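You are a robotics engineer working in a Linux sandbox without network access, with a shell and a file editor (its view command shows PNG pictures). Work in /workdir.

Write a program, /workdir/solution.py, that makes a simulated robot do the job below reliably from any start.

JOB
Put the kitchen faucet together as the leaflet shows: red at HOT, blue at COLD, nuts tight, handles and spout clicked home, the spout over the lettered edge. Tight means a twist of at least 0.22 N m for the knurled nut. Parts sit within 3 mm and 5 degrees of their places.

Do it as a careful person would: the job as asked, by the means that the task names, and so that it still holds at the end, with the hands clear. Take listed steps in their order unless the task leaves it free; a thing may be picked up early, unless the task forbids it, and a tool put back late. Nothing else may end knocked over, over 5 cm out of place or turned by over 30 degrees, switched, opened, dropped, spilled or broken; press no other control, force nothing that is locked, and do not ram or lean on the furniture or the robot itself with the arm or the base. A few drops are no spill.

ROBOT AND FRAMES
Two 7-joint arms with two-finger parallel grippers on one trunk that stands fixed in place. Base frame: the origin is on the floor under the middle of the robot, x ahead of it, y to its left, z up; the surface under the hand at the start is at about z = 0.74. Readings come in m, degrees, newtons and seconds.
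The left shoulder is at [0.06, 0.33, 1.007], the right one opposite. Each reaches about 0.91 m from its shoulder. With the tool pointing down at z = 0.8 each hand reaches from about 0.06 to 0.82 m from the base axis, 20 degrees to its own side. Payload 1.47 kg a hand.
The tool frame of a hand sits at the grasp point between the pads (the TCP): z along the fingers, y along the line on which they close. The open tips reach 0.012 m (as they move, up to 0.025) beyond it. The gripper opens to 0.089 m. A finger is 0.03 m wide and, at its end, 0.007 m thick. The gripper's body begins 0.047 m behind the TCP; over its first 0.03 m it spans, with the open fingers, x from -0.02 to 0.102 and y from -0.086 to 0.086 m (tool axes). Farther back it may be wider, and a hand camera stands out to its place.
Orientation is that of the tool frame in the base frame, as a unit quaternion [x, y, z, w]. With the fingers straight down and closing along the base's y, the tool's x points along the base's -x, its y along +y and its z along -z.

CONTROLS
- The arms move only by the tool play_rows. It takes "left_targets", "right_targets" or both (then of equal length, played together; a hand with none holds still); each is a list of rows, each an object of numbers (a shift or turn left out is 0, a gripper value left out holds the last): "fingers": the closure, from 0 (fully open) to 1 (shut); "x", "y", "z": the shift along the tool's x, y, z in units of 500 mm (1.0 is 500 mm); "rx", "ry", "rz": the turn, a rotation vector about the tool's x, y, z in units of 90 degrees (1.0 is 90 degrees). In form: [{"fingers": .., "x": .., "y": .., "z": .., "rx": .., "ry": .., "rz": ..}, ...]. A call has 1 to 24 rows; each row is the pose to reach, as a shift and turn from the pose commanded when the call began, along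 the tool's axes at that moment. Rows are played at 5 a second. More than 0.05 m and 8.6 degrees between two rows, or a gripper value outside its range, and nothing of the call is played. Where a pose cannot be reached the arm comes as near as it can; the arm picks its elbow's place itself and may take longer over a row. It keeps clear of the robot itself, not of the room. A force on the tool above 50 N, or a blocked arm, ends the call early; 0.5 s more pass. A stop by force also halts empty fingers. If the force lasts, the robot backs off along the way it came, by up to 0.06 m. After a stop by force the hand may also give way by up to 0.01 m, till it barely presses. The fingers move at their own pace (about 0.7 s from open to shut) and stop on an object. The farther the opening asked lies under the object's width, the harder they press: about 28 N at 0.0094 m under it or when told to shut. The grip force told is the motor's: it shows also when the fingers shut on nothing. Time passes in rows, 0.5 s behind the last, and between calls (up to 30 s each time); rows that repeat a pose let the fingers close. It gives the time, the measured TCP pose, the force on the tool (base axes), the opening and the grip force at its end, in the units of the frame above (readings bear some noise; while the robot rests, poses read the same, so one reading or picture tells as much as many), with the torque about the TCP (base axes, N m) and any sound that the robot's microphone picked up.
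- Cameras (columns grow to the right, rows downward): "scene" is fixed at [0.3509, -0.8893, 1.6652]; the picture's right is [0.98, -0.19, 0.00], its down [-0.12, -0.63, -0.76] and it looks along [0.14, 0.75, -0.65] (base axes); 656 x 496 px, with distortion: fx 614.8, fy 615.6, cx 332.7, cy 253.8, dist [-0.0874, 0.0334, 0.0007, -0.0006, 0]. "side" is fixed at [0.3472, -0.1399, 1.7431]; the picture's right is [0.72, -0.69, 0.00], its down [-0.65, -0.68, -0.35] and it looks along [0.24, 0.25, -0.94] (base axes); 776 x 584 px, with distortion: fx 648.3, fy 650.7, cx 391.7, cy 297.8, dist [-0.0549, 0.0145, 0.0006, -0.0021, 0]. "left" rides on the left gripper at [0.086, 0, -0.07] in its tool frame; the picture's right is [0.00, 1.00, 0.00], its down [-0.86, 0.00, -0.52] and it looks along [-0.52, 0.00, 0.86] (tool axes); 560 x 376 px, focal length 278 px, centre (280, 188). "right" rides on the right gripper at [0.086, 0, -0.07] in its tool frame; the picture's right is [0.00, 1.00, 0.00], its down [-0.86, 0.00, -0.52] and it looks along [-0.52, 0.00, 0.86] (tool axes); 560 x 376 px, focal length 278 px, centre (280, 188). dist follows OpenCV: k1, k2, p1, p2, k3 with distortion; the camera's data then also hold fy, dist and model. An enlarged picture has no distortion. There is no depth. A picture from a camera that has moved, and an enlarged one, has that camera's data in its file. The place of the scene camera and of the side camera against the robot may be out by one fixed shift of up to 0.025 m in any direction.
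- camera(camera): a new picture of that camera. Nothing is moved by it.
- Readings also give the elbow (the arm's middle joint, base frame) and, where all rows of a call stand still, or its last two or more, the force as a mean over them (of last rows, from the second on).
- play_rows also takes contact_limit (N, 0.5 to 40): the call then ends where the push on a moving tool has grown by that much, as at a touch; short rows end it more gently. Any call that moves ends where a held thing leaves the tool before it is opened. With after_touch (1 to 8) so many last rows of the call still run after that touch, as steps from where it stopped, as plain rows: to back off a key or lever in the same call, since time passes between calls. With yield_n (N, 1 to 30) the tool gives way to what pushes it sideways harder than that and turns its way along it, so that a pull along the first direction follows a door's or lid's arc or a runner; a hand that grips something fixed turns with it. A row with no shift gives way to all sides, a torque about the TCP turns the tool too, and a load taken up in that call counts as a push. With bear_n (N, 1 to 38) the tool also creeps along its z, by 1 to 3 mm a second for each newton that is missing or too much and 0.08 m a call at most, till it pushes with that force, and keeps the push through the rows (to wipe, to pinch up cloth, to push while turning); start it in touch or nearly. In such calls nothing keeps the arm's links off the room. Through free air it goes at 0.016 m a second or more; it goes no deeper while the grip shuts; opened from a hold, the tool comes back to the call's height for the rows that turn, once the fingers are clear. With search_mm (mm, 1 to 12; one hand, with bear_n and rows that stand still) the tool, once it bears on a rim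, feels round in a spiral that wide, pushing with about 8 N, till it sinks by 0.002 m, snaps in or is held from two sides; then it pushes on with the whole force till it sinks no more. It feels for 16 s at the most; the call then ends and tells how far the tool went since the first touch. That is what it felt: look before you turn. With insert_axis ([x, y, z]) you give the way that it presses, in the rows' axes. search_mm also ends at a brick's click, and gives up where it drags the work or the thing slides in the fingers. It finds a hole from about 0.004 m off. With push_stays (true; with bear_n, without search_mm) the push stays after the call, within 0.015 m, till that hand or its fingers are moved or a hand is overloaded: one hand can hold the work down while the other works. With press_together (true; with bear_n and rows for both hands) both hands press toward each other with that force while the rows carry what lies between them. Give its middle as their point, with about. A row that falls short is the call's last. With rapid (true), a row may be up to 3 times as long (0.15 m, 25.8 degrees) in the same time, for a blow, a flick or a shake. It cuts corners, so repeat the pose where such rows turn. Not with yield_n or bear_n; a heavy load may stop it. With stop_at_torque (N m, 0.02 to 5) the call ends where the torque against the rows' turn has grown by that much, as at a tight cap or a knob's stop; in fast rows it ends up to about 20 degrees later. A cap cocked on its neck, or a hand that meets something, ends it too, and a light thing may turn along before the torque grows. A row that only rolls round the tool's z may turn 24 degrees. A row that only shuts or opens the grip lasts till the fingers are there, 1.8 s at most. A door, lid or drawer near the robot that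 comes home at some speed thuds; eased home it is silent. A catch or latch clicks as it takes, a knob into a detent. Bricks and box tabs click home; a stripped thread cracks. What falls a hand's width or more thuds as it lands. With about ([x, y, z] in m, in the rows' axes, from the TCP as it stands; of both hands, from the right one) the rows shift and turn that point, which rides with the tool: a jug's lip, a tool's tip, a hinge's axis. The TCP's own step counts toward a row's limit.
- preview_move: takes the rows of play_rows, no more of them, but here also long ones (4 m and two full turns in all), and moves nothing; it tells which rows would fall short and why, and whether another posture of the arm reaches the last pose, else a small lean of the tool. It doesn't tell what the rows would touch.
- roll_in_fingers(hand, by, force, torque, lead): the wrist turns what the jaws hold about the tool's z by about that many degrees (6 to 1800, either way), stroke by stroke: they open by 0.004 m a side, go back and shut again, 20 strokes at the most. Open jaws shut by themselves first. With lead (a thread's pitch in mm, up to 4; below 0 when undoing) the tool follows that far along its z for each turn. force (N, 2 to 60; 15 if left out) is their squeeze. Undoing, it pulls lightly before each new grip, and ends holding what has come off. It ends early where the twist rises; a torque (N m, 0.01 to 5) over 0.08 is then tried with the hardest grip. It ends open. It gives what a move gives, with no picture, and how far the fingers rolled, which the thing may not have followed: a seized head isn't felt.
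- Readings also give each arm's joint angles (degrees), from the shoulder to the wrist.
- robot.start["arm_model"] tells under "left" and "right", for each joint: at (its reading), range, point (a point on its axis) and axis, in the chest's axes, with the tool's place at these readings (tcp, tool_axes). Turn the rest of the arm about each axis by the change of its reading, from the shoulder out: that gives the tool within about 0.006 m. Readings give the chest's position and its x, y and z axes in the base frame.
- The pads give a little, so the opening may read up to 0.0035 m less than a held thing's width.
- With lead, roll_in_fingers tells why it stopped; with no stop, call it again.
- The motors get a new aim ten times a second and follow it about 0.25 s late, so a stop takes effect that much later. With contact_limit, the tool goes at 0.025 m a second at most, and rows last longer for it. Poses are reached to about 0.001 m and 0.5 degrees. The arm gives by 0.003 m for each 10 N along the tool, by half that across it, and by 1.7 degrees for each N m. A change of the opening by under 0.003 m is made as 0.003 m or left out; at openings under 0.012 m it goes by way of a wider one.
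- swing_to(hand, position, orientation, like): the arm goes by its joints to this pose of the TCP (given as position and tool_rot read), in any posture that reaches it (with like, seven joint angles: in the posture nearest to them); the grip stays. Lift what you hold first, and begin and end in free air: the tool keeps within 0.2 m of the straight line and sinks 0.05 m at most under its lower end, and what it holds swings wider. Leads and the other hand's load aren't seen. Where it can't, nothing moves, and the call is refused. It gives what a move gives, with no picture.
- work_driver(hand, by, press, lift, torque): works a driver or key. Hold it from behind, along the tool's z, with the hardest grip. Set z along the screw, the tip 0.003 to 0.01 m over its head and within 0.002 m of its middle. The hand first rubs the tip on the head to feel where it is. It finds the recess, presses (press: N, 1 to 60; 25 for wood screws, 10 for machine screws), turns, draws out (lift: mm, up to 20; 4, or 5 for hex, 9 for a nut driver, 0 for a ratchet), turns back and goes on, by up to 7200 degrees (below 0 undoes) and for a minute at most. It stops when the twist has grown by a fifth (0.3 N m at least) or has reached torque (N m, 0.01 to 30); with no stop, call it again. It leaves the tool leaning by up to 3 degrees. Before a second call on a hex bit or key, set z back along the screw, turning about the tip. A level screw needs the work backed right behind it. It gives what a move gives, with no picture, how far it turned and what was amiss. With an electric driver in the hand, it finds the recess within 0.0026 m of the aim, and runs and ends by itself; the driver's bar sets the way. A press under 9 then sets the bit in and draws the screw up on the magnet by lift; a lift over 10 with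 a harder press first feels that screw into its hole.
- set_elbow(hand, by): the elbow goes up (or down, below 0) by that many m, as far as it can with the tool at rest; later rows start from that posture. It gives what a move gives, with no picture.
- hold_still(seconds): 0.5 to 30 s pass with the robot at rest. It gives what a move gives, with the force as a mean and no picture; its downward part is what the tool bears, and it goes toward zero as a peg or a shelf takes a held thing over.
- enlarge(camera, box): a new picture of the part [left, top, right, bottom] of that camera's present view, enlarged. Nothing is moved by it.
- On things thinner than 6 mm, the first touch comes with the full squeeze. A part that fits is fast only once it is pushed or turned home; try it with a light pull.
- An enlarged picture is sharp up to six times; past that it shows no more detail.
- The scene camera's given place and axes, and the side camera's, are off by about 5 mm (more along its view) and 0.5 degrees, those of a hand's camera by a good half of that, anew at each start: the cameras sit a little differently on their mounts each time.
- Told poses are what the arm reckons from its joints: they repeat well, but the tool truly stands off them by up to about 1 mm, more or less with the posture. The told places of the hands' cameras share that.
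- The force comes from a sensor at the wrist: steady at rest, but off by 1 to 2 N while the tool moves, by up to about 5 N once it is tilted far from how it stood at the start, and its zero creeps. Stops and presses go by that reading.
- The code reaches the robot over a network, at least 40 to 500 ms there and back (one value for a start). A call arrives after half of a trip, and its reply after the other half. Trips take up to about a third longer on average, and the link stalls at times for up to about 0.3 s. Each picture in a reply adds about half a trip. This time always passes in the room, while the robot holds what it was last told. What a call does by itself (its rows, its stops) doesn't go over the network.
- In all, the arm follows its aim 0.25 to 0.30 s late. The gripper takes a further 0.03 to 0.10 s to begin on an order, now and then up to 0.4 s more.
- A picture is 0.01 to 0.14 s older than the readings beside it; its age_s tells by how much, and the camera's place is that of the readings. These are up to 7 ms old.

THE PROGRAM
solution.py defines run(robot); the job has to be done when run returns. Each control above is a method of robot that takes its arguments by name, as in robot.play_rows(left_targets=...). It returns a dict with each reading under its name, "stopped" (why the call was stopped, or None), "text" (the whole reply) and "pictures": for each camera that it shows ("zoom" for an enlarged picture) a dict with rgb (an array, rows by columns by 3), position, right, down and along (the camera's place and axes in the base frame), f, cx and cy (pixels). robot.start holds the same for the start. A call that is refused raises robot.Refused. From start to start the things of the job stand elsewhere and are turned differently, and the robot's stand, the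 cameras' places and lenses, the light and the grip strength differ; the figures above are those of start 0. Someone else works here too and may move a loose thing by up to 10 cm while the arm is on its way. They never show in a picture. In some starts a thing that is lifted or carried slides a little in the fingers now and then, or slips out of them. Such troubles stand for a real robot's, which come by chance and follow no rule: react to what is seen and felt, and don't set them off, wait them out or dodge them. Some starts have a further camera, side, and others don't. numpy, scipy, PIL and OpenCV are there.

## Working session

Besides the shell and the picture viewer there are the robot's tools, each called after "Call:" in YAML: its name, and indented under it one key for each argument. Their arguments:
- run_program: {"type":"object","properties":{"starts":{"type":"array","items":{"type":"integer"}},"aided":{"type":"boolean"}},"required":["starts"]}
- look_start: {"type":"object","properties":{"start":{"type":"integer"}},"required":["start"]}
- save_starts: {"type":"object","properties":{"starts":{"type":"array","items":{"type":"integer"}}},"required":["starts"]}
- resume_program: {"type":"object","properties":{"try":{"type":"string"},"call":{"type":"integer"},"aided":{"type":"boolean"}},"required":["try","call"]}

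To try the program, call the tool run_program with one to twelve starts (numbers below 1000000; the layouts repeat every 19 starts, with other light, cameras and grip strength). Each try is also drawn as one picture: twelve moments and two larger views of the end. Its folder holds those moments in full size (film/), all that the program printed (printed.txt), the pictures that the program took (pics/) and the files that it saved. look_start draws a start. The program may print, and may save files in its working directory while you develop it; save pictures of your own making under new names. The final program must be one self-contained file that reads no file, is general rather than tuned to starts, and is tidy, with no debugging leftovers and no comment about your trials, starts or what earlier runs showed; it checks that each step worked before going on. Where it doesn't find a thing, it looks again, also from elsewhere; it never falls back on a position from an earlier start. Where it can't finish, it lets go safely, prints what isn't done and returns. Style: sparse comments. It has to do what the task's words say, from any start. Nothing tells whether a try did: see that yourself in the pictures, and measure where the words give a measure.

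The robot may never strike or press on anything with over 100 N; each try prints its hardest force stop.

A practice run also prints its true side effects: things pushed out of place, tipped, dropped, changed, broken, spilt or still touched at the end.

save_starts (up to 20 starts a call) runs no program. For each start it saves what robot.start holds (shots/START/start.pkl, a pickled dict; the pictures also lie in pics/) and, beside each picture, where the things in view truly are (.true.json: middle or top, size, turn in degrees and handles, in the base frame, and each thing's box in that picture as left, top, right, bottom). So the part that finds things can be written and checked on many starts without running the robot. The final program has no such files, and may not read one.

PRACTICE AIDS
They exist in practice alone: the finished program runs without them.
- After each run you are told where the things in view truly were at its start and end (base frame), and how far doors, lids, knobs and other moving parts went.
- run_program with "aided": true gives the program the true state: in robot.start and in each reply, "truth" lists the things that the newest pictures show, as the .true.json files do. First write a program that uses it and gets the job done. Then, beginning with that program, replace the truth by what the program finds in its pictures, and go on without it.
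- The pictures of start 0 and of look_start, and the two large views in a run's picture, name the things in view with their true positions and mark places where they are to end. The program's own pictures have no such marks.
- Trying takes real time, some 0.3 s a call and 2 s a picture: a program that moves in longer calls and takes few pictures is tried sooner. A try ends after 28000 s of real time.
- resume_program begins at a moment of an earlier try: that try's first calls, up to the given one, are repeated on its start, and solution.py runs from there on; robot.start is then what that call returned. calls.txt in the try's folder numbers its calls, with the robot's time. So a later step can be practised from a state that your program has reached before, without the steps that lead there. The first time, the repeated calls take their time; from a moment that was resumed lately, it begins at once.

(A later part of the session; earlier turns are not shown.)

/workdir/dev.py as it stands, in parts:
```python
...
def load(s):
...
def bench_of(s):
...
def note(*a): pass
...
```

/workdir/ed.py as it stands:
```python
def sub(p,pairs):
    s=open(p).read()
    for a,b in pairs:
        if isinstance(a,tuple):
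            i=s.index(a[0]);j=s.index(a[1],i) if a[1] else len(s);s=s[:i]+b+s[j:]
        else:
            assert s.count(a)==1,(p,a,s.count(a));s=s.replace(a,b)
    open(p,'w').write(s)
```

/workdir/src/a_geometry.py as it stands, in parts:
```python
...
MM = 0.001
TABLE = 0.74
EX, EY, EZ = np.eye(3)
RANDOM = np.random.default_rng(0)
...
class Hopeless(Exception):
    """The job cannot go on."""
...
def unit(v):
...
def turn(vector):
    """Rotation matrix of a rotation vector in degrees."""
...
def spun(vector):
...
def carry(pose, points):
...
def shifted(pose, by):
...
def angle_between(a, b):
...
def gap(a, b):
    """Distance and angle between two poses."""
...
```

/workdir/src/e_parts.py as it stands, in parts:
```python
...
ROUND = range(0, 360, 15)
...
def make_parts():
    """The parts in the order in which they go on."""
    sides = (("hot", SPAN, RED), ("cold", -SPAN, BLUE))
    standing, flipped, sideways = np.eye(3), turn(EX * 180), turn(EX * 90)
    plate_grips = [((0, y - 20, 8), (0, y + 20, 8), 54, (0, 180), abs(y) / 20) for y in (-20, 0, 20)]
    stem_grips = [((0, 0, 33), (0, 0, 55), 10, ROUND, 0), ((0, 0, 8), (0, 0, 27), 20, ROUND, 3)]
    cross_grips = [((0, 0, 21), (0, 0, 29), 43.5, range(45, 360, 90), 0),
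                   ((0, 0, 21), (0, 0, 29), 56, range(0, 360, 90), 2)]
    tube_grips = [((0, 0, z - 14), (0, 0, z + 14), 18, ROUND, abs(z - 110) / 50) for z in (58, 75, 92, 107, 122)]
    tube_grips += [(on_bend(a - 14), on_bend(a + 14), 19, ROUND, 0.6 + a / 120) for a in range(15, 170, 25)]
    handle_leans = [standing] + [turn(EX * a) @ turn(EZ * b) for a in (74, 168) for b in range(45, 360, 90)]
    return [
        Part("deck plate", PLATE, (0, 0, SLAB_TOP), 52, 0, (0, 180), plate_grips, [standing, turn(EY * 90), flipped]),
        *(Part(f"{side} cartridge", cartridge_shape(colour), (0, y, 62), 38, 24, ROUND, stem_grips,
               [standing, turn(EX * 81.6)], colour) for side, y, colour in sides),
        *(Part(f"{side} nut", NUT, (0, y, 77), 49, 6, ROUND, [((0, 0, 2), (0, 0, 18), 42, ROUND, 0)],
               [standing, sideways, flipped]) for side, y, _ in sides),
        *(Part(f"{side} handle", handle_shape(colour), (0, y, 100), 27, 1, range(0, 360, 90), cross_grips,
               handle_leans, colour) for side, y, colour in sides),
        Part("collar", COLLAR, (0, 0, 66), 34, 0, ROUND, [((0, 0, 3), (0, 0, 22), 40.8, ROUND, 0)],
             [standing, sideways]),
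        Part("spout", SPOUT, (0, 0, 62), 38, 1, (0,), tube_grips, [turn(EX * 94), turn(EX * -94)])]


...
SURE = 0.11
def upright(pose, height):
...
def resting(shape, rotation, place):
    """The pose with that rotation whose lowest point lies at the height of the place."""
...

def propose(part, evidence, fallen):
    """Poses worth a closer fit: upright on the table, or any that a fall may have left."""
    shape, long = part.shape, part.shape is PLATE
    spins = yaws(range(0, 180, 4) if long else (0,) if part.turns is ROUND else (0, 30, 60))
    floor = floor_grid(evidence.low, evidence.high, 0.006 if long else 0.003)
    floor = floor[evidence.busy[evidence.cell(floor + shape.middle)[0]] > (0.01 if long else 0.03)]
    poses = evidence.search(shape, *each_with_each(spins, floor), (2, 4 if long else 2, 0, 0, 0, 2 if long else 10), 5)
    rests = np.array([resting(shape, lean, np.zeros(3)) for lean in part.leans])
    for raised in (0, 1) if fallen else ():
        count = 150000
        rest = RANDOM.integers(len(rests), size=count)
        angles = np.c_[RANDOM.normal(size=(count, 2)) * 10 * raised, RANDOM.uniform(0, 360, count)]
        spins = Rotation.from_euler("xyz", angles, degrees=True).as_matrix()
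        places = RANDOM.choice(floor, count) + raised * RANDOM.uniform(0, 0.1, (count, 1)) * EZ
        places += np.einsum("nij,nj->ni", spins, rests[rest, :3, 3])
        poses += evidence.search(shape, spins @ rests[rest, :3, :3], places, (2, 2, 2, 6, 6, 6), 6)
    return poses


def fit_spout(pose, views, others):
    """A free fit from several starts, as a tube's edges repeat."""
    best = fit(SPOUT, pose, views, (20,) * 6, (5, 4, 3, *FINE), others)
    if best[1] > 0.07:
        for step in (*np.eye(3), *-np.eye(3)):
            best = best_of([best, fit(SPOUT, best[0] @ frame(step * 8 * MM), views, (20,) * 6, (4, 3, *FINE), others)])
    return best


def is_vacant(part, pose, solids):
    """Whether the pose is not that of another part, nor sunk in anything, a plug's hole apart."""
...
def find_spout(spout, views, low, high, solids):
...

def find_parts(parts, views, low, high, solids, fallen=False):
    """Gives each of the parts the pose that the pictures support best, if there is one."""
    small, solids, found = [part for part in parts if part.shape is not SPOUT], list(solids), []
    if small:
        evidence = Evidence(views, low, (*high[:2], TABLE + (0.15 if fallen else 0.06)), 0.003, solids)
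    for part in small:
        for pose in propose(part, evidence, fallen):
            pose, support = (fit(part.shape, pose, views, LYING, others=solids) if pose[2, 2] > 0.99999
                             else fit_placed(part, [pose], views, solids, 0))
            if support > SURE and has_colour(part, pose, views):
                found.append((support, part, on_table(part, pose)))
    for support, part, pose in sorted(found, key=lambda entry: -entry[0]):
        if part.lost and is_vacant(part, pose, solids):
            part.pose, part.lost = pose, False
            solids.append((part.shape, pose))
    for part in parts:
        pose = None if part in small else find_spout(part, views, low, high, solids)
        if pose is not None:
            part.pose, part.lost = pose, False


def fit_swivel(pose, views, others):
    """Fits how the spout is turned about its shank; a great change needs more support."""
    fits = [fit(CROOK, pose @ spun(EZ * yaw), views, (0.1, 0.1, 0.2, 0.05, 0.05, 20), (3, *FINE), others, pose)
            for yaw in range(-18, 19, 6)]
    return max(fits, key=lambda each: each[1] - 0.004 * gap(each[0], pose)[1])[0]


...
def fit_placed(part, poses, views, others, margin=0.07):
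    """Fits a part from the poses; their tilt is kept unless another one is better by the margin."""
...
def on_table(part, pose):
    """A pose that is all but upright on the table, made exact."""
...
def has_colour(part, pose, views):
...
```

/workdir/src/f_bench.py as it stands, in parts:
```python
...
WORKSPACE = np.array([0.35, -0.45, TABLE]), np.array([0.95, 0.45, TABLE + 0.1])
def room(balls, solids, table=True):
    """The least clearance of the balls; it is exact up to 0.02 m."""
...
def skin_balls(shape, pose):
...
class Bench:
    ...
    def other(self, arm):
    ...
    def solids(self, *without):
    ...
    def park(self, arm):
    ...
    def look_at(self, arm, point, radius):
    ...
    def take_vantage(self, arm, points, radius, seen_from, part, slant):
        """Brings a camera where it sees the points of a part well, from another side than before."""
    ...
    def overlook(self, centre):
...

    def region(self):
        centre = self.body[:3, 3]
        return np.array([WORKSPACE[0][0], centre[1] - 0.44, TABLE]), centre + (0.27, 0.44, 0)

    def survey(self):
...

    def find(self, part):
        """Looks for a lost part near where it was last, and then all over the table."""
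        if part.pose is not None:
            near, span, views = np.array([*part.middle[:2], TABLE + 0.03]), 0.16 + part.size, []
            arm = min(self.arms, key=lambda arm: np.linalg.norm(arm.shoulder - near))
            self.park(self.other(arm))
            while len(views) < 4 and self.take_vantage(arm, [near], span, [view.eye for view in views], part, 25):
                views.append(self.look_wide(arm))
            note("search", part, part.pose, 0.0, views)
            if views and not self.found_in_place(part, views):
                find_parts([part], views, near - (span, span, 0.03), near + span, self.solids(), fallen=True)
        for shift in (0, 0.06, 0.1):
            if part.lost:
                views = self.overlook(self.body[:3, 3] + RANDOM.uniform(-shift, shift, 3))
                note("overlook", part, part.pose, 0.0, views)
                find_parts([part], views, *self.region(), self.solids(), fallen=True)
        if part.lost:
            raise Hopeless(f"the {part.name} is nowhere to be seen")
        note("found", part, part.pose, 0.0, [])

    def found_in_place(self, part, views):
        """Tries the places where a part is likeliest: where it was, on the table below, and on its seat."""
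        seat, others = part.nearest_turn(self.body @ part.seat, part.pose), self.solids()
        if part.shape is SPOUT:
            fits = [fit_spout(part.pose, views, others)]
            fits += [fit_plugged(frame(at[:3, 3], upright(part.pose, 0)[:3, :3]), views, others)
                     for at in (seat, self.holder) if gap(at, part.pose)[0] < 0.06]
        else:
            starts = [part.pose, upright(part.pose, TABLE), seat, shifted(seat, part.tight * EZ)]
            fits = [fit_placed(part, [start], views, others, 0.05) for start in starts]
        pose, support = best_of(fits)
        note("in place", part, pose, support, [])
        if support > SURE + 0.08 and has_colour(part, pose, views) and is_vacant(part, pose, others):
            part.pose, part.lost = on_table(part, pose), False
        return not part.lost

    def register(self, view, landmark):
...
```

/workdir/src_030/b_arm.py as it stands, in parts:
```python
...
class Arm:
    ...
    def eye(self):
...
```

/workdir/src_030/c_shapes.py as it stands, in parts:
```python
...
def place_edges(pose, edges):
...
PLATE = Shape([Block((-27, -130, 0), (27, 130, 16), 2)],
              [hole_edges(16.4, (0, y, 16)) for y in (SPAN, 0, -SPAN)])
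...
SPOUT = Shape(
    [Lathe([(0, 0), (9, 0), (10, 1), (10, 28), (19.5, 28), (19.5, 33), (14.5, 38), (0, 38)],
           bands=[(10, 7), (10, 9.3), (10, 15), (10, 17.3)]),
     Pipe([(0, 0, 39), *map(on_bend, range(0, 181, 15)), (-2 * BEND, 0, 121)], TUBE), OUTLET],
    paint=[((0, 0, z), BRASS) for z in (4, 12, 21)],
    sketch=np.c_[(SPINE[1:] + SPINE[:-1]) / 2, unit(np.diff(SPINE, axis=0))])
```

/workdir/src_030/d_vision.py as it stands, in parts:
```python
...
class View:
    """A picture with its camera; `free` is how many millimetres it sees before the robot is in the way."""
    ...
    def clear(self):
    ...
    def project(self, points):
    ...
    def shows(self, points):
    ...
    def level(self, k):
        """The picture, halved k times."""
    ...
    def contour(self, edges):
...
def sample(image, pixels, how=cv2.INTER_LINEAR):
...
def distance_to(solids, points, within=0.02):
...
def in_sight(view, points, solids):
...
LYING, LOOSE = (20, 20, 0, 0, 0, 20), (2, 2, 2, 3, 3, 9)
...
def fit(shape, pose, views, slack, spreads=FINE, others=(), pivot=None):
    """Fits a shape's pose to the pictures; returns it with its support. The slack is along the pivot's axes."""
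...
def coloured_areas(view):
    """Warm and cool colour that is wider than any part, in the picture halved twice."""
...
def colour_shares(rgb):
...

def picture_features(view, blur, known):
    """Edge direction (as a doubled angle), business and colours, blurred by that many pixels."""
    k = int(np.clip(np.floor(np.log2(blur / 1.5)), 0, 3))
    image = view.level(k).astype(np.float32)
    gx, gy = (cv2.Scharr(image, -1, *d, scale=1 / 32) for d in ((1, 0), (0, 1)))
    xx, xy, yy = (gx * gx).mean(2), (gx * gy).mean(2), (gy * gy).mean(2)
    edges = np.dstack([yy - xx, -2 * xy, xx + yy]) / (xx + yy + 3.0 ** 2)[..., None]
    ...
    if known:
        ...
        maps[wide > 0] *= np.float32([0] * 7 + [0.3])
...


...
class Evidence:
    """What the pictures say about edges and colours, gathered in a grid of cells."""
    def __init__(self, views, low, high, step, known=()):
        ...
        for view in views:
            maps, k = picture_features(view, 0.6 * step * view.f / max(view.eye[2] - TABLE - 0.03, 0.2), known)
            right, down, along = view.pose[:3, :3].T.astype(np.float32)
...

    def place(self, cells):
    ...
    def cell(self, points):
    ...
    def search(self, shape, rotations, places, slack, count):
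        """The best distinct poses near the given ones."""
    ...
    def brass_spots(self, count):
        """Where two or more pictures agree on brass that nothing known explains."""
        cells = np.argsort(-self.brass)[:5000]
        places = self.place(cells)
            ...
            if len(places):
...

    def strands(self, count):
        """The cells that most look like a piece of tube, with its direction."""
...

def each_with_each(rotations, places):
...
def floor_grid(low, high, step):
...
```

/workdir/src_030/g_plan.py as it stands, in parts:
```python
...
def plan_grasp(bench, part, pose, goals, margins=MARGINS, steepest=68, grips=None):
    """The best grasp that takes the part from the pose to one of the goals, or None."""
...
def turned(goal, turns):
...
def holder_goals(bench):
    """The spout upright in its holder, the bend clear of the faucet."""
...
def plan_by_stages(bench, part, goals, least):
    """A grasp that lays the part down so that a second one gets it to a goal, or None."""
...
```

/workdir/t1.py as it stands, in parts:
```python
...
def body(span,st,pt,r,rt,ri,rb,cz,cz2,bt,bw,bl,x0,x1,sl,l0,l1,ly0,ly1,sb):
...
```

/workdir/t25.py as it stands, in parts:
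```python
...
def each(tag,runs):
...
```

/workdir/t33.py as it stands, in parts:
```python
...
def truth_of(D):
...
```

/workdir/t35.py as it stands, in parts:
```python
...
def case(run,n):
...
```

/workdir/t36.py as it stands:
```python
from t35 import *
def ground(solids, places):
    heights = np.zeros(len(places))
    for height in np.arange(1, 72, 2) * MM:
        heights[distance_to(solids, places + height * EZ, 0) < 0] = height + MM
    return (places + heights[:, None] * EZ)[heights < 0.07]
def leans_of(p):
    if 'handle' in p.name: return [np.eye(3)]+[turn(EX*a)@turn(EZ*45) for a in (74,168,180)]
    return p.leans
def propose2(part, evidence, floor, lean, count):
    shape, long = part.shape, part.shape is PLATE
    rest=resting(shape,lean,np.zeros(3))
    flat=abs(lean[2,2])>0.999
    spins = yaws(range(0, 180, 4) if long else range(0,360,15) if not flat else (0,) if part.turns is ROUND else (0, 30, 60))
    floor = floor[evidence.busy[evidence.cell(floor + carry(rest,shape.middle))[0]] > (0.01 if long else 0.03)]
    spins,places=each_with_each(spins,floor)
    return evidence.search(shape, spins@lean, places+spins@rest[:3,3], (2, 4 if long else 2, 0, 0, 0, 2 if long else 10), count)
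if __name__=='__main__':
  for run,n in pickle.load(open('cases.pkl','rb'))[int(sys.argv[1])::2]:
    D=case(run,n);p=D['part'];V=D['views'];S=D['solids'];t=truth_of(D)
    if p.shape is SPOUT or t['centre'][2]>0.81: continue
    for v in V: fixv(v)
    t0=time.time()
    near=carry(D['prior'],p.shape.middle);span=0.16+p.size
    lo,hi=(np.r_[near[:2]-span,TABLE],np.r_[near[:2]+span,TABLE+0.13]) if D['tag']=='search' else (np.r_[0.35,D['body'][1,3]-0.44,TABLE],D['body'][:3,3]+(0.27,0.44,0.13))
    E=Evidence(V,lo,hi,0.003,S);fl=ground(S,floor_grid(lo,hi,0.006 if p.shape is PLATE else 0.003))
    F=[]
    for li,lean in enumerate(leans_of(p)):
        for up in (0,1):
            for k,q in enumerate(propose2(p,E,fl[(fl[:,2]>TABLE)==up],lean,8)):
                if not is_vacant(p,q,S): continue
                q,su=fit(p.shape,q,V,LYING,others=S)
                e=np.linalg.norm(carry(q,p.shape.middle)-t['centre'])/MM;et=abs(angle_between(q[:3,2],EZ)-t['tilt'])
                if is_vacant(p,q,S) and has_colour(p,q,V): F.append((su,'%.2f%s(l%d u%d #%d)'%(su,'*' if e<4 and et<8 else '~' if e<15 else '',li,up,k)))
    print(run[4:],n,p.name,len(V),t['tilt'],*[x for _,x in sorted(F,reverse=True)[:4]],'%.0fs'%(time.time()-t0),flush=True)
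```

View /workdir/v/m.png

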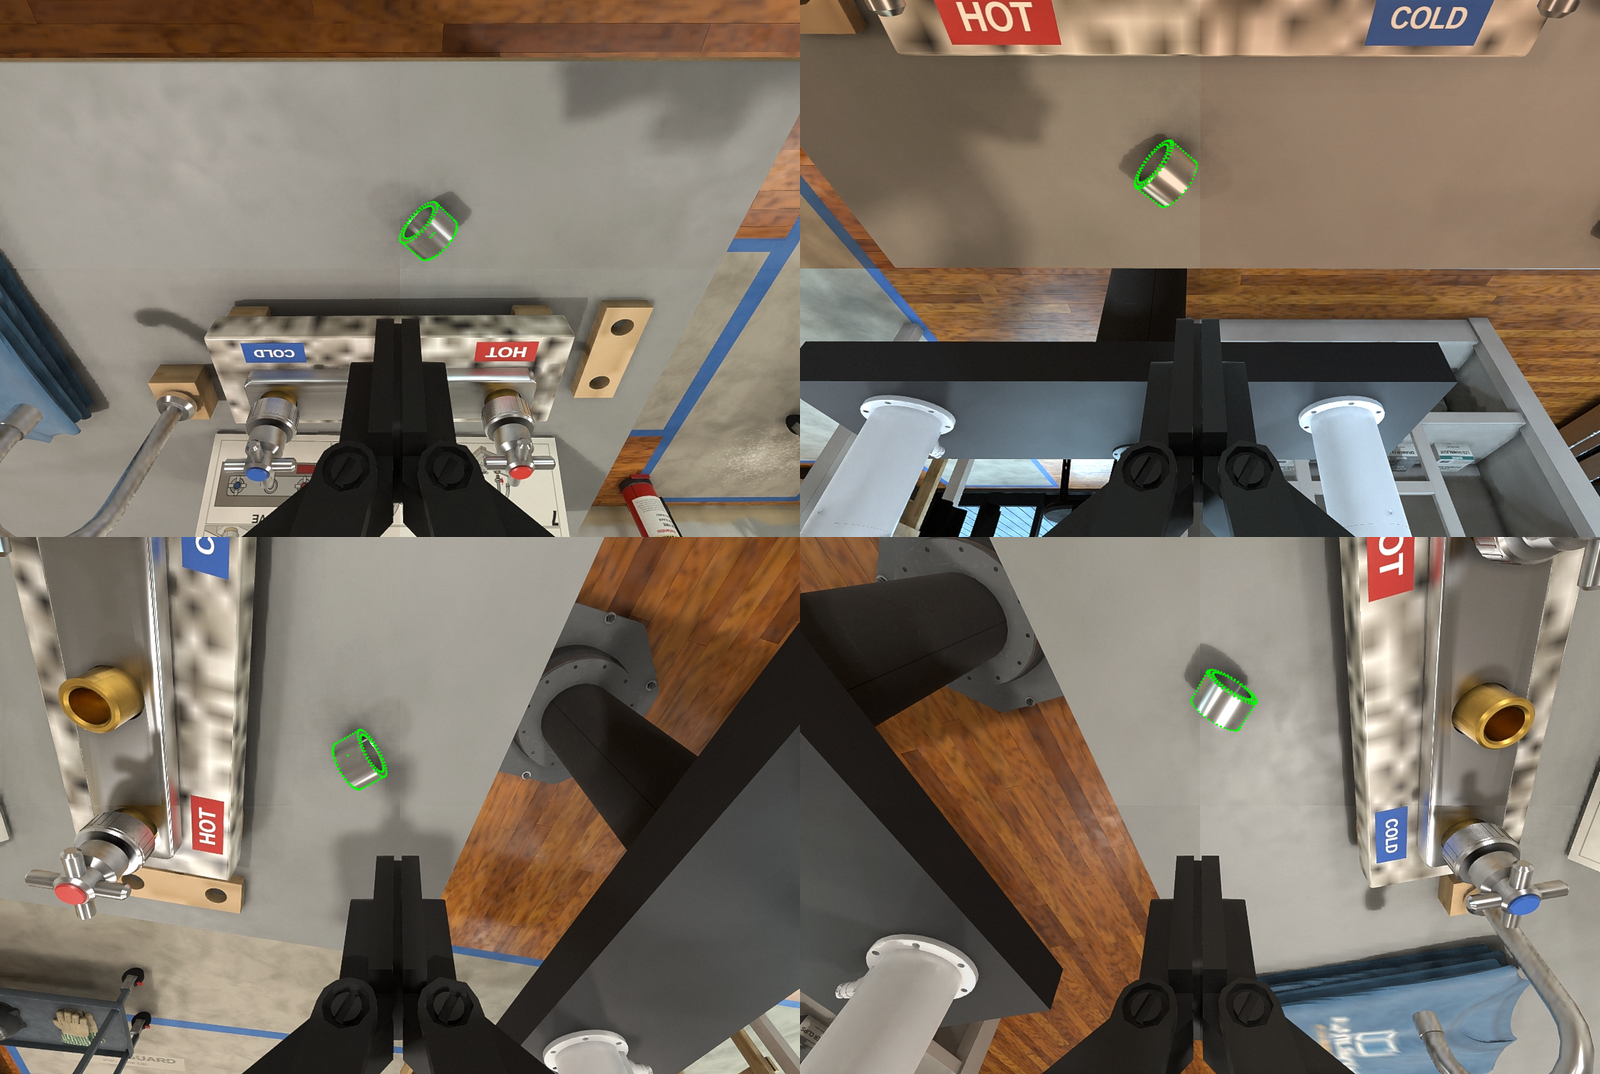

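```bash
cd /workdir; cat > t38.py <<'EOF'
from t36 import *
def explained_by(view, known, k):
    mask = np.zeros(view.level(k).shape[:2], np.uint8)
    for shape, pose in known:
        for piece in shape.pieces:
            pixels, depth = view.project(view.contour(place_edges(pose, piece.edges)))
            pixels=(pixels[depth > 0.05] / 2 ** k).astype(np.int32)
            if shape is SPOUT and isinstance(piece,Pipe):
                for a,d in zip(pixels,depth[depth>0.05]): cv2.circle(mask,a.tolist(),int(0.011*view.f/d/2**k),1,-1)
            elif len(pixels):
                cv2.fillConvexPoly(mask, cv2.convexHull(pixels), 1)
    return cv2.dilate(mask, None)
def odd_spots(views, places, known, count,k=1,BL=0.008,FL=3.0):
    odd, seen = np.zeros((2, len(places)))
    for view in views:
        image = view.level(k).astype(np.float32)
        gx, gy = (cv2.Scharr(image, -1, *d, scale=1 / 32) for d in ((1, 0), (0, 1)))
        xx, xy, yy = (gx * gx).mean(2), (gx * gy).mean(2), (gy * gy).mean(2)
        edges = np.dstack([yy - xx, -2 * xy, xx + yy]) / (xx + yy + FL ** 2)[..., None]
        wide = cv2.resize(cv2.dilate(sum(coloured_areas(view)), None, iterations=2), xx.shape[::-1])
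        w=(cv2.erode(view.clear[::2 ** k, ::2 ** k],None)*(1-explained_by(view,known,k))*(wide==0)).astype(np.float32)
        maps=cv2.GaussianBlur(np.dstack([edges,np.ones_like(xx)])*w[...,None],(0,0),BL*view.f/max(view.eye[2] - TABLE - 0.03, 0.2)/2**k)
        c,s,b,w=sample(maps,view.project(places+0.014*EZ)[0]/2**k).T
        odd+=np.sqrt(np.maximum(b-np.hypot(c,s),0)*w);seen+=w
    odd/=seen+0.15*len(views)
    out=[]
    for _ in range(count):
        j=odd.argmax();out.append((odd[j],places[j]));odd[np.linalg.norm(places-places[j],axis=1)<0.025]=-1
    return out
if __name__=='__main__':
  for run,n in pickle.load(open('cases.pkl','rb'))[int(sys.argv[1])::2]:
    D=case(run,n);p=D['part'];V=D['views'];S=D['solids'];t=truth_of(D)
    if p.shape is SPOUT or p.shape is PLATE or t['centre'][2]>0.81: continue
    near=carry(D['prior'],p.shape.middle);span=0.16+p.size
    lo,hi=(np.r_[near[:2]-span,TABLE],np.r_[near[:2]+span,TABLE+0.13]) if D['tag']=='search' else (np.r_[0.35,D['body'][1,3]-0.44,TABLE],D['body'][:3,3]+(0.27,0.44,0.13))
    fl=ground(S,floor_grid(lo,hi,0.003));fl=fl[fl[:,2]==TABLE]
    R=odd_spots(V,fl,S,6)
    print(run[4:],n,p.name,len(V),t['tilt'],*['%.2f/%d'%(o,np.linalg.norm(q[:2]-t['centre'][:2])/MM) for o,q in R],flush=True)
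EOF
(python t38.py 0 > o1.txt 2>&1 & python t38.py 1 > o2.txt 2>&1; wait); cat o1.txt o2.txt
```

```text
start41 23 hot handle 4 0 0.73/8 0.62/19 0.62/20 0.55/31 0.54/32 0.49/101
start61 10 hot cartridge 4 82 0.56/0 0.55/26 0.37/28 0.33/103 0.32/183 0.30/27
start65 17 hot nut 4 0 0.57/7 0.49/17 0.46/142 0.45/227 0.44/23 0.43/208
start65 40 collar 4 0 0.60/9 0.57/17 0.46/19 0.43/27 0.40/175 0.40/205
start66 18 hot nut 4 0 0.54/4 0.50/137 0.46/127 0.45/20 0.42/23 0.40/66
start66 33 cold handle 4 0 0.72/1 0.59/26 0.56/26 0.53/26 0.52/24 0.50/324
start66 40 collar 4 90 0.60/4 0.51/24 0.48/21 0.46/30 0.45/25 0.39/143
start67 22 hot nut 4 0 0.57/7 0.49/18 0.47/164 0.44/25 0.42/22 0.42/27
start67 37 cold handle 10 180 0.60/21 0.55/13 0.52/14 0.50/31 0.47/188 0.46/29
start68 19 cold nut 4 0 0.56/4 0.46/21 0.44/158 0.43/25 0.40/28 0.39/191
start74 25 cold nut 4 0 0.57/10 0.55/14 0.44/150 0.44/251 0.41/22 0.40/24
start65 30 cold handle 4 0 0.74/4 0.64/21 0.59/23 0.58/28 0.53/30 0.47/221
start66 16 hot nut 4 0 0.57/5 0.51/21 0.49/133 0.45/21 0.45/137 0.43/164
start66 28 hot handle 4 74 0.75/4 0.62/22 0.55/29 0.50/26 0.49/131 0.47/23
start66 38 collar 4 0 0.62/8 0.57/16 0.50/21 0.43/25 0.40/251 0.40/32
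start66 43 collar 12 90 0.57/10 0.53/22 0.50/15 0.44/24 0.43/283 0.42/252
start67 14 cold cartridge 1 82 0.68/27 0.66/2 0.64/138 0.59/238 0.57/159 0.57/253
start67 36 cold handle 4 180 0.68/12 0.64/24 0.61/14 0.55/21 0.51/180 0.45/157
start68 7 hot cartridge 4 82 0.66/23 0.66/3 0.49/28 0.48/28 0.45/24 0.42/68
start74 15 hot nut 3 0 0.56/51 0.49/97 0.49/50 0.48/156 0.43/176 0.42/154
```

```bash
cd /workdir; python - <<'EOF'
from ed import sub
sub('src/d_vision.py',[
(('def picture_features(view, blur, known):','PAIRS = '),'''def edge_map(view, k):
    """The direction of the edges as a doubled angle, and how busy the picture is."""
    gx, gy = (cv2.Scharr(view.level(k).astype(np.float32), -1, *d, scale=1 / 32) for d in ((1, 0), (0, 1)))
    xx, xy, yy = (gx * gx).mean(2), (gx * gy).mean(2), (gy * gy).mean(2)
    return np.dstack([yy - xx, -2 * xy, xx + yy]) / (xx + yy + 3.0 ** 2)[..., None]


def explained_areas(view, k, known):
    """Where the picture shows wide colour, and where it shows the known solids."""
    solid = np.zeros(view.level(k).shape[:2], np.uint8)
    for shape, pose in known:
        for piece in shape.pieces if shape is not SPOUT else ():
            pixels, depth = view.project(view.contour(place_edges(pose, piece.edges)))
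            if (depth > 0.05).any():
                cv2.fillConvexPoly(solid, cv2.convexHull((pixels[depth > 0.05] / 2 ** k).astype(np.int32)), 1)
    wide = cv2.resize(cv2.dilate(sum(coloured_areas(view)), None, iterations=2), solid.shape[::-1])
    return wide > 0, cv2.dilate(solid, None) > 0


def picture_features(view, blur, known):
    """Edges and colours, blurred by that many metres on the table, and the level that they are at."""
    blur *= view.f / max(view.eye[2] - TABLE - 0.03, 0.2)
    k = int(np.clip(np.floor(np.log2(blur / 1.5)), 0, 3))
    edges = edge_map(view, k)
    maps = np.dstack([edges, colour_shares(view.level(k).astype(np.float32)), np.ones_like(edges[..., 0])])
    maps *= view.clear[::2 ** k, ::2 ** k, None]
    if known:
        wide, solid = explained_areas(view, k, known)
        maps[wide] *= np.float32([0] * 7 + [0.3])
        maps[solid] *= np.float32([0.6] * 3 + [0.1] * 4 + [0.6])
    return [cv2.GaussianBlur(maps[..., i:i + 4], (0, 0), blur / 2 ** k) for i in (0, 4)], k


def odd_spots(views, places, known, count):
    """The places where the pictures show edges of all directions that nothing known explains."""
    odd, seen = np.zeros((2, len(places)))
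    for view in views:
        edges, (wide, solid) = edge_map(view, 1), explained_areas(view, 1, known)
        spout = View.__new__(View)
        maps = np.dstack([edges, np.ones_like(edges[..., 0])]) * (view.clear[::2, ::2] * ~wide * ~solid)[..., None]
        maps = cv2.GaussianBlur(maps, (0, 0), 0.004 * view.f / max(view.eye[2] - TABLE - 0.03, 0.2))
        cos, sin, busy, weight = sample(maps, view.project(places + 0.014 * EZ)[0] / 2).T
        odd += np.sqrt(np.maximum(busy - np.hypot(cos, sin), 0) * weight)
        seen += weight
    places = places[np.argsort(-odd / (seen + 0.15 * len(views)))]
    return distinct(places, 0.045, count)


def distinct(places, apart, count):
    """The first of the places that lie apart from each other."""
    for _ in range(count):
        if len(places):
            yield places[0]
            places = places[np.linalg.norm(places - places[0], axis=1) > apart]


def best_shift(shape, pose, shifts, features):
    """The shifted pose whose visible edges match the views' features best, with its score."""
    edges, score, count = place_edges(pose, shape.edges[::1 + len(shape.edges) // 150]), np.zeros(len(shifts)), 20
    for view, (maps, k) in features.items():
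        seen = edges[in_sight(view, view.contour(edges), [(shape, pose)])]
        points = view.contour(seen)
        x, y = unit(view.project(points + 1e-4 * seen[:, 3:6])[0] - view.project(points)[0]).T
        found = sample(maps[0], view.project(points + shifts[:, None])[0] / 2 ** k)
        score += found[..., 0] @ (x * x - y * y) + found[..., 1] @ (2 * x * y)
        count += len(seen)
    return shifted(pose, shifts[score.argmax()]), score.max() / count


'''),
('        spout = View.__new__(View)\n',''),
('picture_features(view, 0.6 * step * view.f / max(view.eye[2] - TABLE - 0.03, 0.2), known)','picture_features(view, 0.6 * step, known)'),
(('        cells = np.argsort(-self.brass)[:5000]','    def strands'),'''        return distinct(self.place(np.argsort(-self.brass)[:5000]), 0.02, count)

'''),
])
EOF
cat > t39.py <<'EOF'
from t36 import *
if __name__=='__main__':
  for run,n in pickle.load(open('cases.pkl','rb'))[int(sys.argv[1])::2]:
    D=case(run,n);p=D['part'];V=D['views'];S=D['solids'];t=truth_of(D)
    if p.shape is SPOUT or p.shape is PLATE or t['centre'][2]>0.81: continue
    near=carry(D['prior'],p.shape.middle);span=0.16+p.size;t0=time.time()
    lo,hi=(np.r_[near[:2]-span,TABLE],np.r_[near[:2]+span,TABLE+0.13]) if D['tag']=='search' else (np.r_[0.35,D['body'][1,3]-0.44,TABLE],D['body'][:3,3]+(0.27,0.44,0.13))
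    fl=floor_grid(lo,hi,0.003);fl=fl[distance_to(S,fl+0.03*EZ)>0]
    feats={v:picture_features(v,0.001,()) for v in V}
    sh=floor_grid((-0.028,)*2,(0.029,)*2,0.002)-TABLE*EZ;sh=sh[np.linalg.norm(sh,axis=1)<0.03]
    F=[]
    for k,spot in enumerate(odd_spots(V,fl,S,3)):
        use={v:feats[v] for v in sorted([v for v in V if v.shows(spot[None])[0]],key=lambda v:np.linalg.norm(v.eye-spot))[:5]}
        for li,lean in enumerate(leans_of(p)):
            ys=(0,) if abs(lean[2,2])>0.999 and p.turns is ROUND else range(0,90,10) if abs(lean[2,2])>0.999 else range(0,360,12)
            R=sorted([best_shift(p.shape,resting(p.shape,turn(EZ*y)@lean,spot),sh,use) for y in ys],key=lambda r:-r[1])[:3]
            for j,(q,sc) in enumerate(R):
                q,su=fit(p.shape,q,V,LYING,others=S)
                e=np.linalg.norm(carry(q,p.shape.middle)-t['centre'])/MM;et=abs(angle_between(q[:3,2],EZ)-t['tilt'])
                if is_vacant(p,q,S) and has_colour(p,q,V): F.append((su,'%.2f%s(s%d l%d #%d %.2f)'%(su,'*' if e<4 and et<8 else '~' if e<15 else '',k,li,j,sc),e<4 and et<8))
    F.sort(reverse=True)
    print(run[4:],n,p.name,len(V),t['tilt'],*[x for _,x,ok in F if ok][:1],'|',*[x for _,x,ok in F if not ok][:2],'%.0fs'%(time.time()-t0),flush=True)
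EOF
(python t39.py 0 > o1.txt 2>&1 & python t39.py 1 > o2.txt 2>&1; wait); cat o1.txt o2.txt
```

```text
start41 23 hot handle 4 0 0.28*(s0 l0 #0 0.21) | 0.05(s2 l2 #1 0.08) 0.05(s2 l3 #1 0.07) 11s
start61 10 hot cartridge 4 82 0.29*(s0 l1 #1 0.12) | 0.07(s1 l1 #1 0.08) 4s
start65 17 hot nut 4 0 0.31*(s0 l0 #0 0.34) | 0.07(s1 l1 #0 0.13) 0.06(s2 l1 #1 0.11) 3s
start65 40 collar 4 0 0.28*(s0 l0 #0 0.39) | 0.18(s2 l0 #0 0.09) 0.08(s1 l1 #1 0.13) 3s
start66 18 hot nut 4 0 0.35*(s0 l0 #0 0.37) | 0.08~(s0 l2 #0 0.16) 0.05~(s0 l1 #2 0.11) 3s
start66 33 cold handle 4 0 0.27*(s0 l0 #1 0.24) | 0.05(s1 l3 #1 0.13) 0.04(s1 l1 #0 0.11) 10s
start66 40 collar 4 90 0.42*(s0 l1 #0 0.25) | 0.06(s2 l1 #1 0.10) 0.06(s2 l1 #0 0.12) 3s
start67 22 hot nut 4 0 0.25*(s0 l0 #0 0.37) | 0.06(s2 l1 #1 0.13) 0.06(s2 l1 #2 0.13) 3s
start67 37 cold handle 10 180 0.18*(s0 l3 #1 0.21) | 0.08~(s1 l2 #2 0.15) 0.07~(s0 l2 #1 0.16) 16s
start68 19 cold nut 4 0 0.33*(s0 l0 #0 0.38) | 0.11(s2 l1 #0 0.09) 0.08(s1 l1 #2 0.13) 3s
start74 25 cold nut 4 0 0.22*(s0 l0 #0 0.36) | 0.11(s1 l1 #1 0.13) 0.09(s2 l1 #0 0.10) 3s
start65 30 cold handle 4 0 0.17*(s0 l0 #0 0.16) | 0.04(s1 l1 #0 0.11) 0.04(s1 l1 #1 0.10) 10s
start66 16 hot nut 4 0 0.37*(s0 l0 #0 0.37) | 0.06(s2 l1 #0 0.13) 0.06~(s0 l2 #0 0.16) 3s
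start66 28 hot handle 4 74 0.21*(s0 l1 #2 0.11) | 0.05(s2 l3 #1 0.10) 0.04(s0 l2 #0 0.10) 10s
start66 38 collar 4 0 0.43*(s0 l0 #0 0.39) | 0.19(s2 l1 #0 0.11) 0.10(s2 l1 #2 0.10) 2s
start66 43 collar 12 90 0.30*(s0 l1 #0 0.22) | 0.06(s1 l1 #2 0.15) 0.05(s1 l1 #0 0.20) 6s
start67 14 cold cartridge 1 82 0.28*(s0 l1 #0 0.27) | 0.19~(s0 l1 #1 0.25) 0.10(s0 l0 #0 0.22) 1s
start67 36 cold handle 4 180 0.10*(s0 l3 #2 0.13) | 0.06~(s0 l2 #1 0.11) 0.05~(s0 l2 #0 0.11) 11s
start68 7 hot cartridge 4 82 0.30*(s1 l1 #0 0.35) | 0.07~(s0 l1 #2 0.20) 0.07~(s1 l1 #2 0.20) 4s
start74 15 hot nut 3 0 | 0.24(s1 l1 #1 0.20) 0.09(s2 l1 #0 0.12) 2s
```

```bash
cd /workdir; python - <<'EOF'
from ed import sub
sub('src/e_parts.py',[
("    handle_leans = [standing] + [turn(EX * a) @ turn(EZ * b) for a in (74, 168) for b in range(45, 360, 90)]\n",
 "    handle_leans = [standing, flipped] + [turn(EX * angle) @ turn(EZ * 45) for angle in (74, 168)]\n"),
(('def propose(part, evidence, fallen):','def fit_spout('),'''def ground(solids, places):
    """The places, raised to the top of what stands there, unless that is tall."""
    heights = np.zeros(len(places))
    for height in np.arange(1, 72, 2) * MM:
        heights[distance_to(solids, places + height * EZ, 0) < 0] = height + MM
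    return (places + heights[:, None] * EZ)[heights < 0.07]


def lying_ways(part, lean):
    """The part resting at the origin with that lean, turned in all ways that look different."""
    if part.shape is PLATE:
        angles = range(0, 180, 4) if abs(lean[2, 2]) > 0.999 else range(0, 360, 4)
    elif abs(lean[2, 2]) > 0.999:
        angles = (0,) if part.turns is ROUND else range(0, 90, 15)
    else:
        angles = range(0, 360, 12)
    return np.array([spun(EZ * angle) for angle in angles]) @ resting(part.shape, lean, np.zeros(3))


def propose(part, evidence, floor, lean, count):
    """Poses worth a closer fit in which the part rests on one of the places of the floor."""
    ways, long = lying_ways(part, lean), part.shape is PLATE
    middles = floor + carry(ways[0], part.shape.middle)
    floor = floor[evidence.busy[evidence.cell(middles)[0]] > (0.01 if long else 0.03)]
    rotations, places = each_with_each(ways[:, :3, :3], floor)
    places += np.repeat(ways[:, :3, 3], len(floor), axis=0)
    return evidence.search(part.shape, rotations, places, (2, 4 if long else 2, 0, 0, 0, 2 if long else 10), count)


def propose_propped(part, evidence, floor, solids):
    """Poses worth a closer fit in which the part leans on something."""
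    count, floor = 200000, floor[distance_to(solids, floor + 0.01 * EZ, part.size) < part.size]
    rests = np.array([resting(part.shape, lean, np.zeros(3)) for lean in part.leans])
    rests = rests[RANDOM.integers(len(rests), size=count)]
    angles = np.c_[RANDOM.normal(size=(count, 2)) * 20, RANDOM.uniform(0, 360, count)]
    spins = Rotation.from_euler("xyz", angles, degrees=True).as_matrix()
    places = RANDOM.choice(floor, count) + RANDOM.uniform(0, 0.04, (count, 1)) * EZ
    places += np.einsum("nij,nj->ni", spins, rests[:, :3, 3])
    return evidence.search(part.shape, spins @ rests[:, :3, :3], places, (2, 2, 2, 6, 6, 6), 10)


def propose_at(part, spot, features, lean):
    """Poses worth a closer fit near a spot; this goes by outlines, which highlights do not upset."""
    shifts = floor_grid((-0.028,) * 2, (0.029,) * 2, 0.002) - TABLE * EZ
    nearest = sorted(features, key=lambda view: np.linalg.norm(view.eye - spot) - view.shows(spot[None])[0])[:5]
    tried = [best_shift(part.shape, shifted(way, spot), shifts, {view: features[view] for view in nearest})
             for way in lying_ways(part, lean)]
    return [pose for pose, _ in sorted(tried, key=lambda each: -each[1])[:3]]


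'''),
(('def find_parts(','def fit_swivel('),'''def find_parts(parts, views, low, high, solids):
    """Gives each part the pose that the pictures support best, if any; all but the spout stand upright."""
    evidence, solids, found = Evidence(views, low, (*high[:2], TABLE + 0.06), 0.003, solids), list(solids), []
    for part in parts[:-1]:
        floor = floor_grid(low, high, 0.006 if part.shape is PLATE else 0.003)
        for pose in propose(part, evidence, floor, part.leans[0], 5):
            pose, support = fit(part.shape, pose, views, LYING, others=solids)
            if support > SURE and has_colour(part, pose, views):
                found.append((support, part, pose))
    for _, part, pose in sorted(found, key=lambda entry: -entry[0]):
        if part.lost and is_vacant(part, pose, solids):
            part.pose, part.lost = pose, False
            solids.append((part.shape, pose))
    parts[-1].pose = find_spout(parts[-1], views, low, high, solids)
    parts[-1].lost = parts[-1].pose is None


def find_fallen(part, views, low, high, solids):
    """The poses that a fall may have left and that the pictures support, the best first."""
    if part.shape is SPOUT:
        return [pose for pose in [find_spout(part, views, low, high, solids)] if pose is not None]
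    evidence, long = Evidence(views, low, (*high[:2], TABLE + 0.15), 0.003, solids), part.shape is PLATE
    floor = ground(solids, floor_grid(low, high, 0.006 if long else 0.003))
    table, raised = floor[floor[:, 2] == TABLE], floor[floor[:, 2] > TABLE]
    lying = [pose for lean in part.leans for places in (table, raised)
             for pose in propose(part, evidence, places, lean, 6)]
    propped = propose_propped(part, evidence, floor, solids)
    features = {view: picture_features(view, MM, ()) for view in views}
    for spot in () if long else odd_spots(views, table, solids, 4):
        lying += [pose for lean in part.leans for pose in propose_at(part, spot, features, lean)]
        if distance_to(solids, spot[None] + 0.02 * EZ, 0.04)[0] < 0.04:
            propped += [pose for angle in (25, 50, 120, 150)
                        for pose in propose_at(part, spot, features, turn(EX * angle) @ part.leans[0])]
    fits = [fit(part.shape, pose, views, LYING, others=solids) for pose in lying]
    for pose in propped:
        pose, support = fit_placed(part, [pose], views, solids, 0)
        skin = carry(pose, part.shape.skin)
        if distance_to(solids, skin).min() < 2.5 * MM and skin[:, 2].min() > TABLE - 2 * MM:
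            fits.append((pose, support - 0.04))
    ranked = []
    for pose, support in fits:
        if support > SURE / 2 and is_vacant(part, pose, solids) and has_colour(part, pose, views):
            skin = carry(pose, part.shape.skin)
            shown = np.mean(sorted(in_sight(view, skin, solids).mean() for view in views)[-3:])
            ranked.append((support * min(1.0, 1.5 * shown), pose))
    poses = []
    for _, pose in sorted(ranked, key=lambda entry: -entry[0]):
        if all(gap(pose, other)[0] > 0.008 or angle_between(pose[:3, 2], other[:3, 2]) > 10 for other in poses):
            poses.append(pose)
    return poses


'''),
])
EOF
cat > t40.py <<'EOF'
from t35 import *
for run,n in pickle.load(open('cases.pkl','rb'))[int(sys.argv[1])::2]:
    D=case(run,n);p=D['part'];V=D['views'];S=D['solids'];t=truth_of(D)
    if p.shape is SPOUT or t['centre'][2]>0.81: continue
    near=carry(D['prior'],p.shape.middle);span=0.16+p.size;t0=time.time()
    lo,hi=(np.r_[near[:2]-span,TABLE],np.r_[near[:2]+span,TABLE+0.13]) if D['tag']=='search' else (np.r_[0.35,D['body'][1,3]-0.44,TABLE],D['body'][:3,3]+(0.27,0.44,0.13))
    R=find_fallen(p,V,lo,hi,S)
    print(run[4:],n,p.name,len(V),t['tilt'],*['%d/%d'%(np.linalg.norm(carry(q,p.shape.middle)-t['centre'])/MM,abs(angle_between(q[:3,2],EZ)-t['tilt'])) for q in R[:4]],'%.0fs'%(time.time()-t0),flush=True)
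EOF
(python t40.py 0 > o1.txt 2>&1 & python t40.py 1 > o2.txt 2>&1; wait); cat o1.txt o2.txt
```

```text
start28 7 deck plate 4 0 0/0 102/0 100/0 50/180 35s
start41 23 hot handle 4 0 0/0 68s
start61 10 hot cartridge 4 82 1/0 22/0 17/0 147/0 45s
start65 17 hot nut 4 0 0/0 159/90 134/90 166/122 30s
start65 40 collar 4 0 2/0 183/90 145/125 154/60 30s
start66 18 hot nut 4 0 0/0 210/90 211/90 77/180 36s
start66 33 cold handle 4 0 0/0 105/74 310/180 63s
start66 40 collar 4 90 0/0 1/0 140/38 189/35 25s
start67 22 hot nut 4 0 1/0 221/42 212/136 228/41 33s
start67 37 cold handle 10 180 2/0 3/11 4/11 133s
start68 19 cold nut 4 0 0/0 215/90 53/90 168/126 26s
start74 25 cold nut 4 0 1/0 164/90 270/90 206/110 22s
start46 7 deck plate 4 0 0/0 101/0 102/0 99/90 33s
start51 4 deck plate 4 0 0/0 101/0 101/0 1/180 34s
start65 30 cold handle 4 0 1/0 63s
start66 16 hot nut 4 0 0/0 128/180 82/180 101/90 32s
start66 28 hot handle 4 74 0/0 45/94 255/106 80s
start66 38 collar 4 0 0/0 172/90 259/50 185/90 21s
start66 43 collar 12 90 1/0 1/0 234/0 212/0 75s
start67 14 cold cartridge 1 82 1/0 25/5 22/82 14/0 20s
start67 36 cold handle 4 180 1/0 1/11 235/0 3/11 59s
start68 7 hot cartridge 4 82 1/0 6/0 45s
start74 15 hot nut 3 0 1/0 80/90 79/90 170/90 33s
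```

```bash
cd /workdir; python - <<'EOF'
from ed import sub
sub('src/f_bench.py',[
(('    def find(self, part):','    def found_in_place'),'''    def pictures_of(self, part, point, radius, count, look):
        """Up to that many pictures of a point from different sides, by the nearer hand first."""
        views = []
        for arm in sorted(self.arms, key=lambda arm: np.linalg.norm(arm.shoulder - point)):
            if len(views) < 2:
                self.park(self.other(arm))
                while len(views) < count and self.take_vantage(
                        arm, [point], radius, [view.eye for view in views], part, 28):
                    views.append(look(arm))
        return views

    def find(self, part):
        """Looks for a lost part near where it was last, and then all over the table."""
        if part.pose is not None:
            near, span = np.array([*part.middle[:2], TABLE]), 0.16 + part.size
            views = self.pictures_of(part, near + 0.03 * EZ, span, 4, self.look_wide)
            note("search", part, part.pose, 0.0, views)
            if views and (self.found_in_place(part, views)
                          or self.found_in(part, views, near - (span, span, 0), near + span)):
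                return
        for shift in (0, 0.06, 0.1):
            views = self.overlook(self.body[:3, 3] + RANDOM.uniform(-shift, shift, 3))
            note("overlook", part, part.pose, 0.0, views)
            if self.found_in(part, views, *self.region(0.12)):
                return
        raise Hopeless(f"the {part.name} is nowhere to be seen")

    def found_in(self, part, views, low, high):
        """Searches the pictures, and takes a closer look at what they suggest."""
        others = self.solids()
        for guess in find_fallen(part, views, low, high, others)[:4]:
            middle = carry(guess, part.shape.middle)
            close = self.pictures_of(part, middle, part.size + 0.06, 3,
                                     lambda arm: self.look_at(arm, middle, part.size + 0.02)) or views
            pose, support = (fit_spout(guess, close, others) if part.shape is SPOUT
                             else fit_placed(part, [guess], close, others, 0.05))
            note("inspect", part, pose, support, close)
            if self.accept(part, pose, support - 0.05, close):
                return True
        return False

    def accept(self, part, pose, support, views):
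        if support > SURE and has_colour(part, pose, views) and is_vacant(part, pose, self.solids()):
            part.pose, part.lost = on_table(part, pose), False
        return not part.lost

'''),
('''        if support > SURE + 0.08 and has_colour(part, pose, views) and is_vacant(part, pose, others):
            part.pose, part.lost = on_table(part, pose), False
        return not part.lost
''','''        return self.accept(part, pose, support - 0.08, views)
'''),
('''    def region(self):
        centre = self.body[:3, 3]
        return np.array([WORKSPACE[0][0], centre[1] - 0.44, TABLE]), centre + (0.27, 0.44, 0)
''','''    def region(self, wider=0.0):
        centre = self.body[:3, 3]
        return np.array([WORKSPACE[0][0], centre[1] - 0.44 - wider, TABLE]), centre + (0.27, 0.44 + wider, 0)
'''),
])
EOF
cat > t41.py <<'EOF'
from dev import *
import collections
def staged(s,k):
    b=bench_of(s);P=b.parts
    b.parts[-1].pose=holder_goals(b)[0]
    for p in P[:k]: p.pose=b.body@p.seat;p.done=True
    return b
def fallen_pose(b,p,rng):
    S=b.solids(p);seat=(b.body@p.seat)[:3,3]
    while True:
        at=p.pose[:3,3]+(seat-p.pose[:3,3])*rng.uniform(0,0.8)+rng.normal(size=3)*0.035;at[2]=TABLE
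        if at[0]<0.39: continue
        li=rng.integers(len(p.leans)) if p.colour is None or p.turns is not ROUND else 1
        g=ground(S,at[None])
        if not len(g): continue
        q=resting(p.shape,turn(EZ*rng.uniform(0,360))@p.leans[li],g[0])
        if distance_to(S,carry(q,p.shape.skin)).min()<-1.2*MM or room(skin_balls(p.shape,q),[(b.cloth,np.eye(4))],False)<0: continue
        if abs(q[2,2])<0.5 and p.turns is ROUND and g[0,2]==TABLE and rng.random()<0.5:
            d=unit(np.cross(q[:3,2],EZ))*rng.choice([-1,1])
            for _ in range(80):
                n=shifted(q,d*MM)
                if distance_to(S,carry(n,p.shape.skin)).min()<0 or n[0,3]<0.39 or room(skin_balls(p.shape,n),[(b.cloth,np.eye(4))],False)<0: break
                q=n
        return q,li
def cases(s,n=7):
    rng=np.random.default_rng(s)
    for k in range(1,8):
        b=staged(s,k);p=b.parts[k];p.pose,li=fallen_pose(b,p,rng)
        yield b,p,li
if __name__=='__main__':
  for s in map(int,sys.argv[1:]):
    for b,p,li in cases(s):
        t0=time.time();goals=turned(b.body@p.seat,p.turns)
        g=plan_grasp(b,p,p.pose,goals);how='direct'
        if not g: g=plan_by_stages(b,p,goals,0.008);how='staged' if g else 'NONE'
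        print(s,p.name,'lean',li,how,((p.middle-b.body[:3,3])/MM).round(),'clear %.0f'%(distance_to(b.solids(p),carry(p.pose,p.shape.skin),0.05).min()/MM),'%.0fs'%(time.time()-t0),flush=True)
EOF
timeout 570 ./par.sh t41.py > /dev/null; cat o1.txt o2.txt | awk '{print}' | grep -v direct; cat o1.txt o2.txt | grep -c direct
```

```text
0 hot cartridge lean 1 staged [ 15. 158.  64.] clear 0 8s
0 cold cartridge lean 1 NONE [66. 88. 14.] clear -0 30s
0 cold handle lean 2 staged [ -36. -188.   19.] clear 6 12s
0 collar lean 1 NONE [-87.  80.  20.] clear 0 119s
1 hot cartridge lean 1 staged [62. 95. 14.] clear 0 4s
1 cold cartridge lean 1 NONE [ 37. 185.  14.] clear 0 20s
1 hot nut lean 1 staged [-79. 141.  21.] clear 0 7s
1 cold nut lean 2 staged [-59.  69.  60.] clear 0 14s
1 hot handle lean 3 NONE [-104.  -79.   18.] clear 12 20s
10 hot nut lean 2 NONE [-181.  179.   10.] clear 97 73s
10 cold nut lean 2 NONE [-146.   31.   10.] clear 50 75s
10 hot handle lean 3 staged [-188. -116.   18.] clear 39 9s
10 cold handle lean 1 NONE [ -83. -226.   17.] clear 42 30s
11 hot cartridge lean 1 staged [-83. 267.  14.] clear 2 3s
11 cold nut lean 2 staged [-56. -63.  60.] clear 0 13s
11 hot handle lean 2 NONE [-211.  -39.   19.] clear 4 57s
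11 cold handle lean 3 NONE [-136. -236.   18.] clear 60 20s
12 hot cartridge lean 1 staged [109.  50.  14.] clear 0 4s
12 hot nut lean 2 staged [-58. 139.  60.] clear 0 15s
12 cold handle lean 3 staged [-157. -192.   18.] clear 72 10s
13 hot cartridge lean 1 NONE [-74. 184.  14.] clear 1 25s
13 cold cartridge lean 1 staged [-19. 128.  80.] clear 0 10s
13 hot nut lean 2 NONE [-58. 161.  10.] clear 2 31s
13 collar lean 1 staged [-92. -64.  20.] clear 7 60s
14 hot nut lean 2 NONE [-110.  200.   10.] clear 25 81s
18
```

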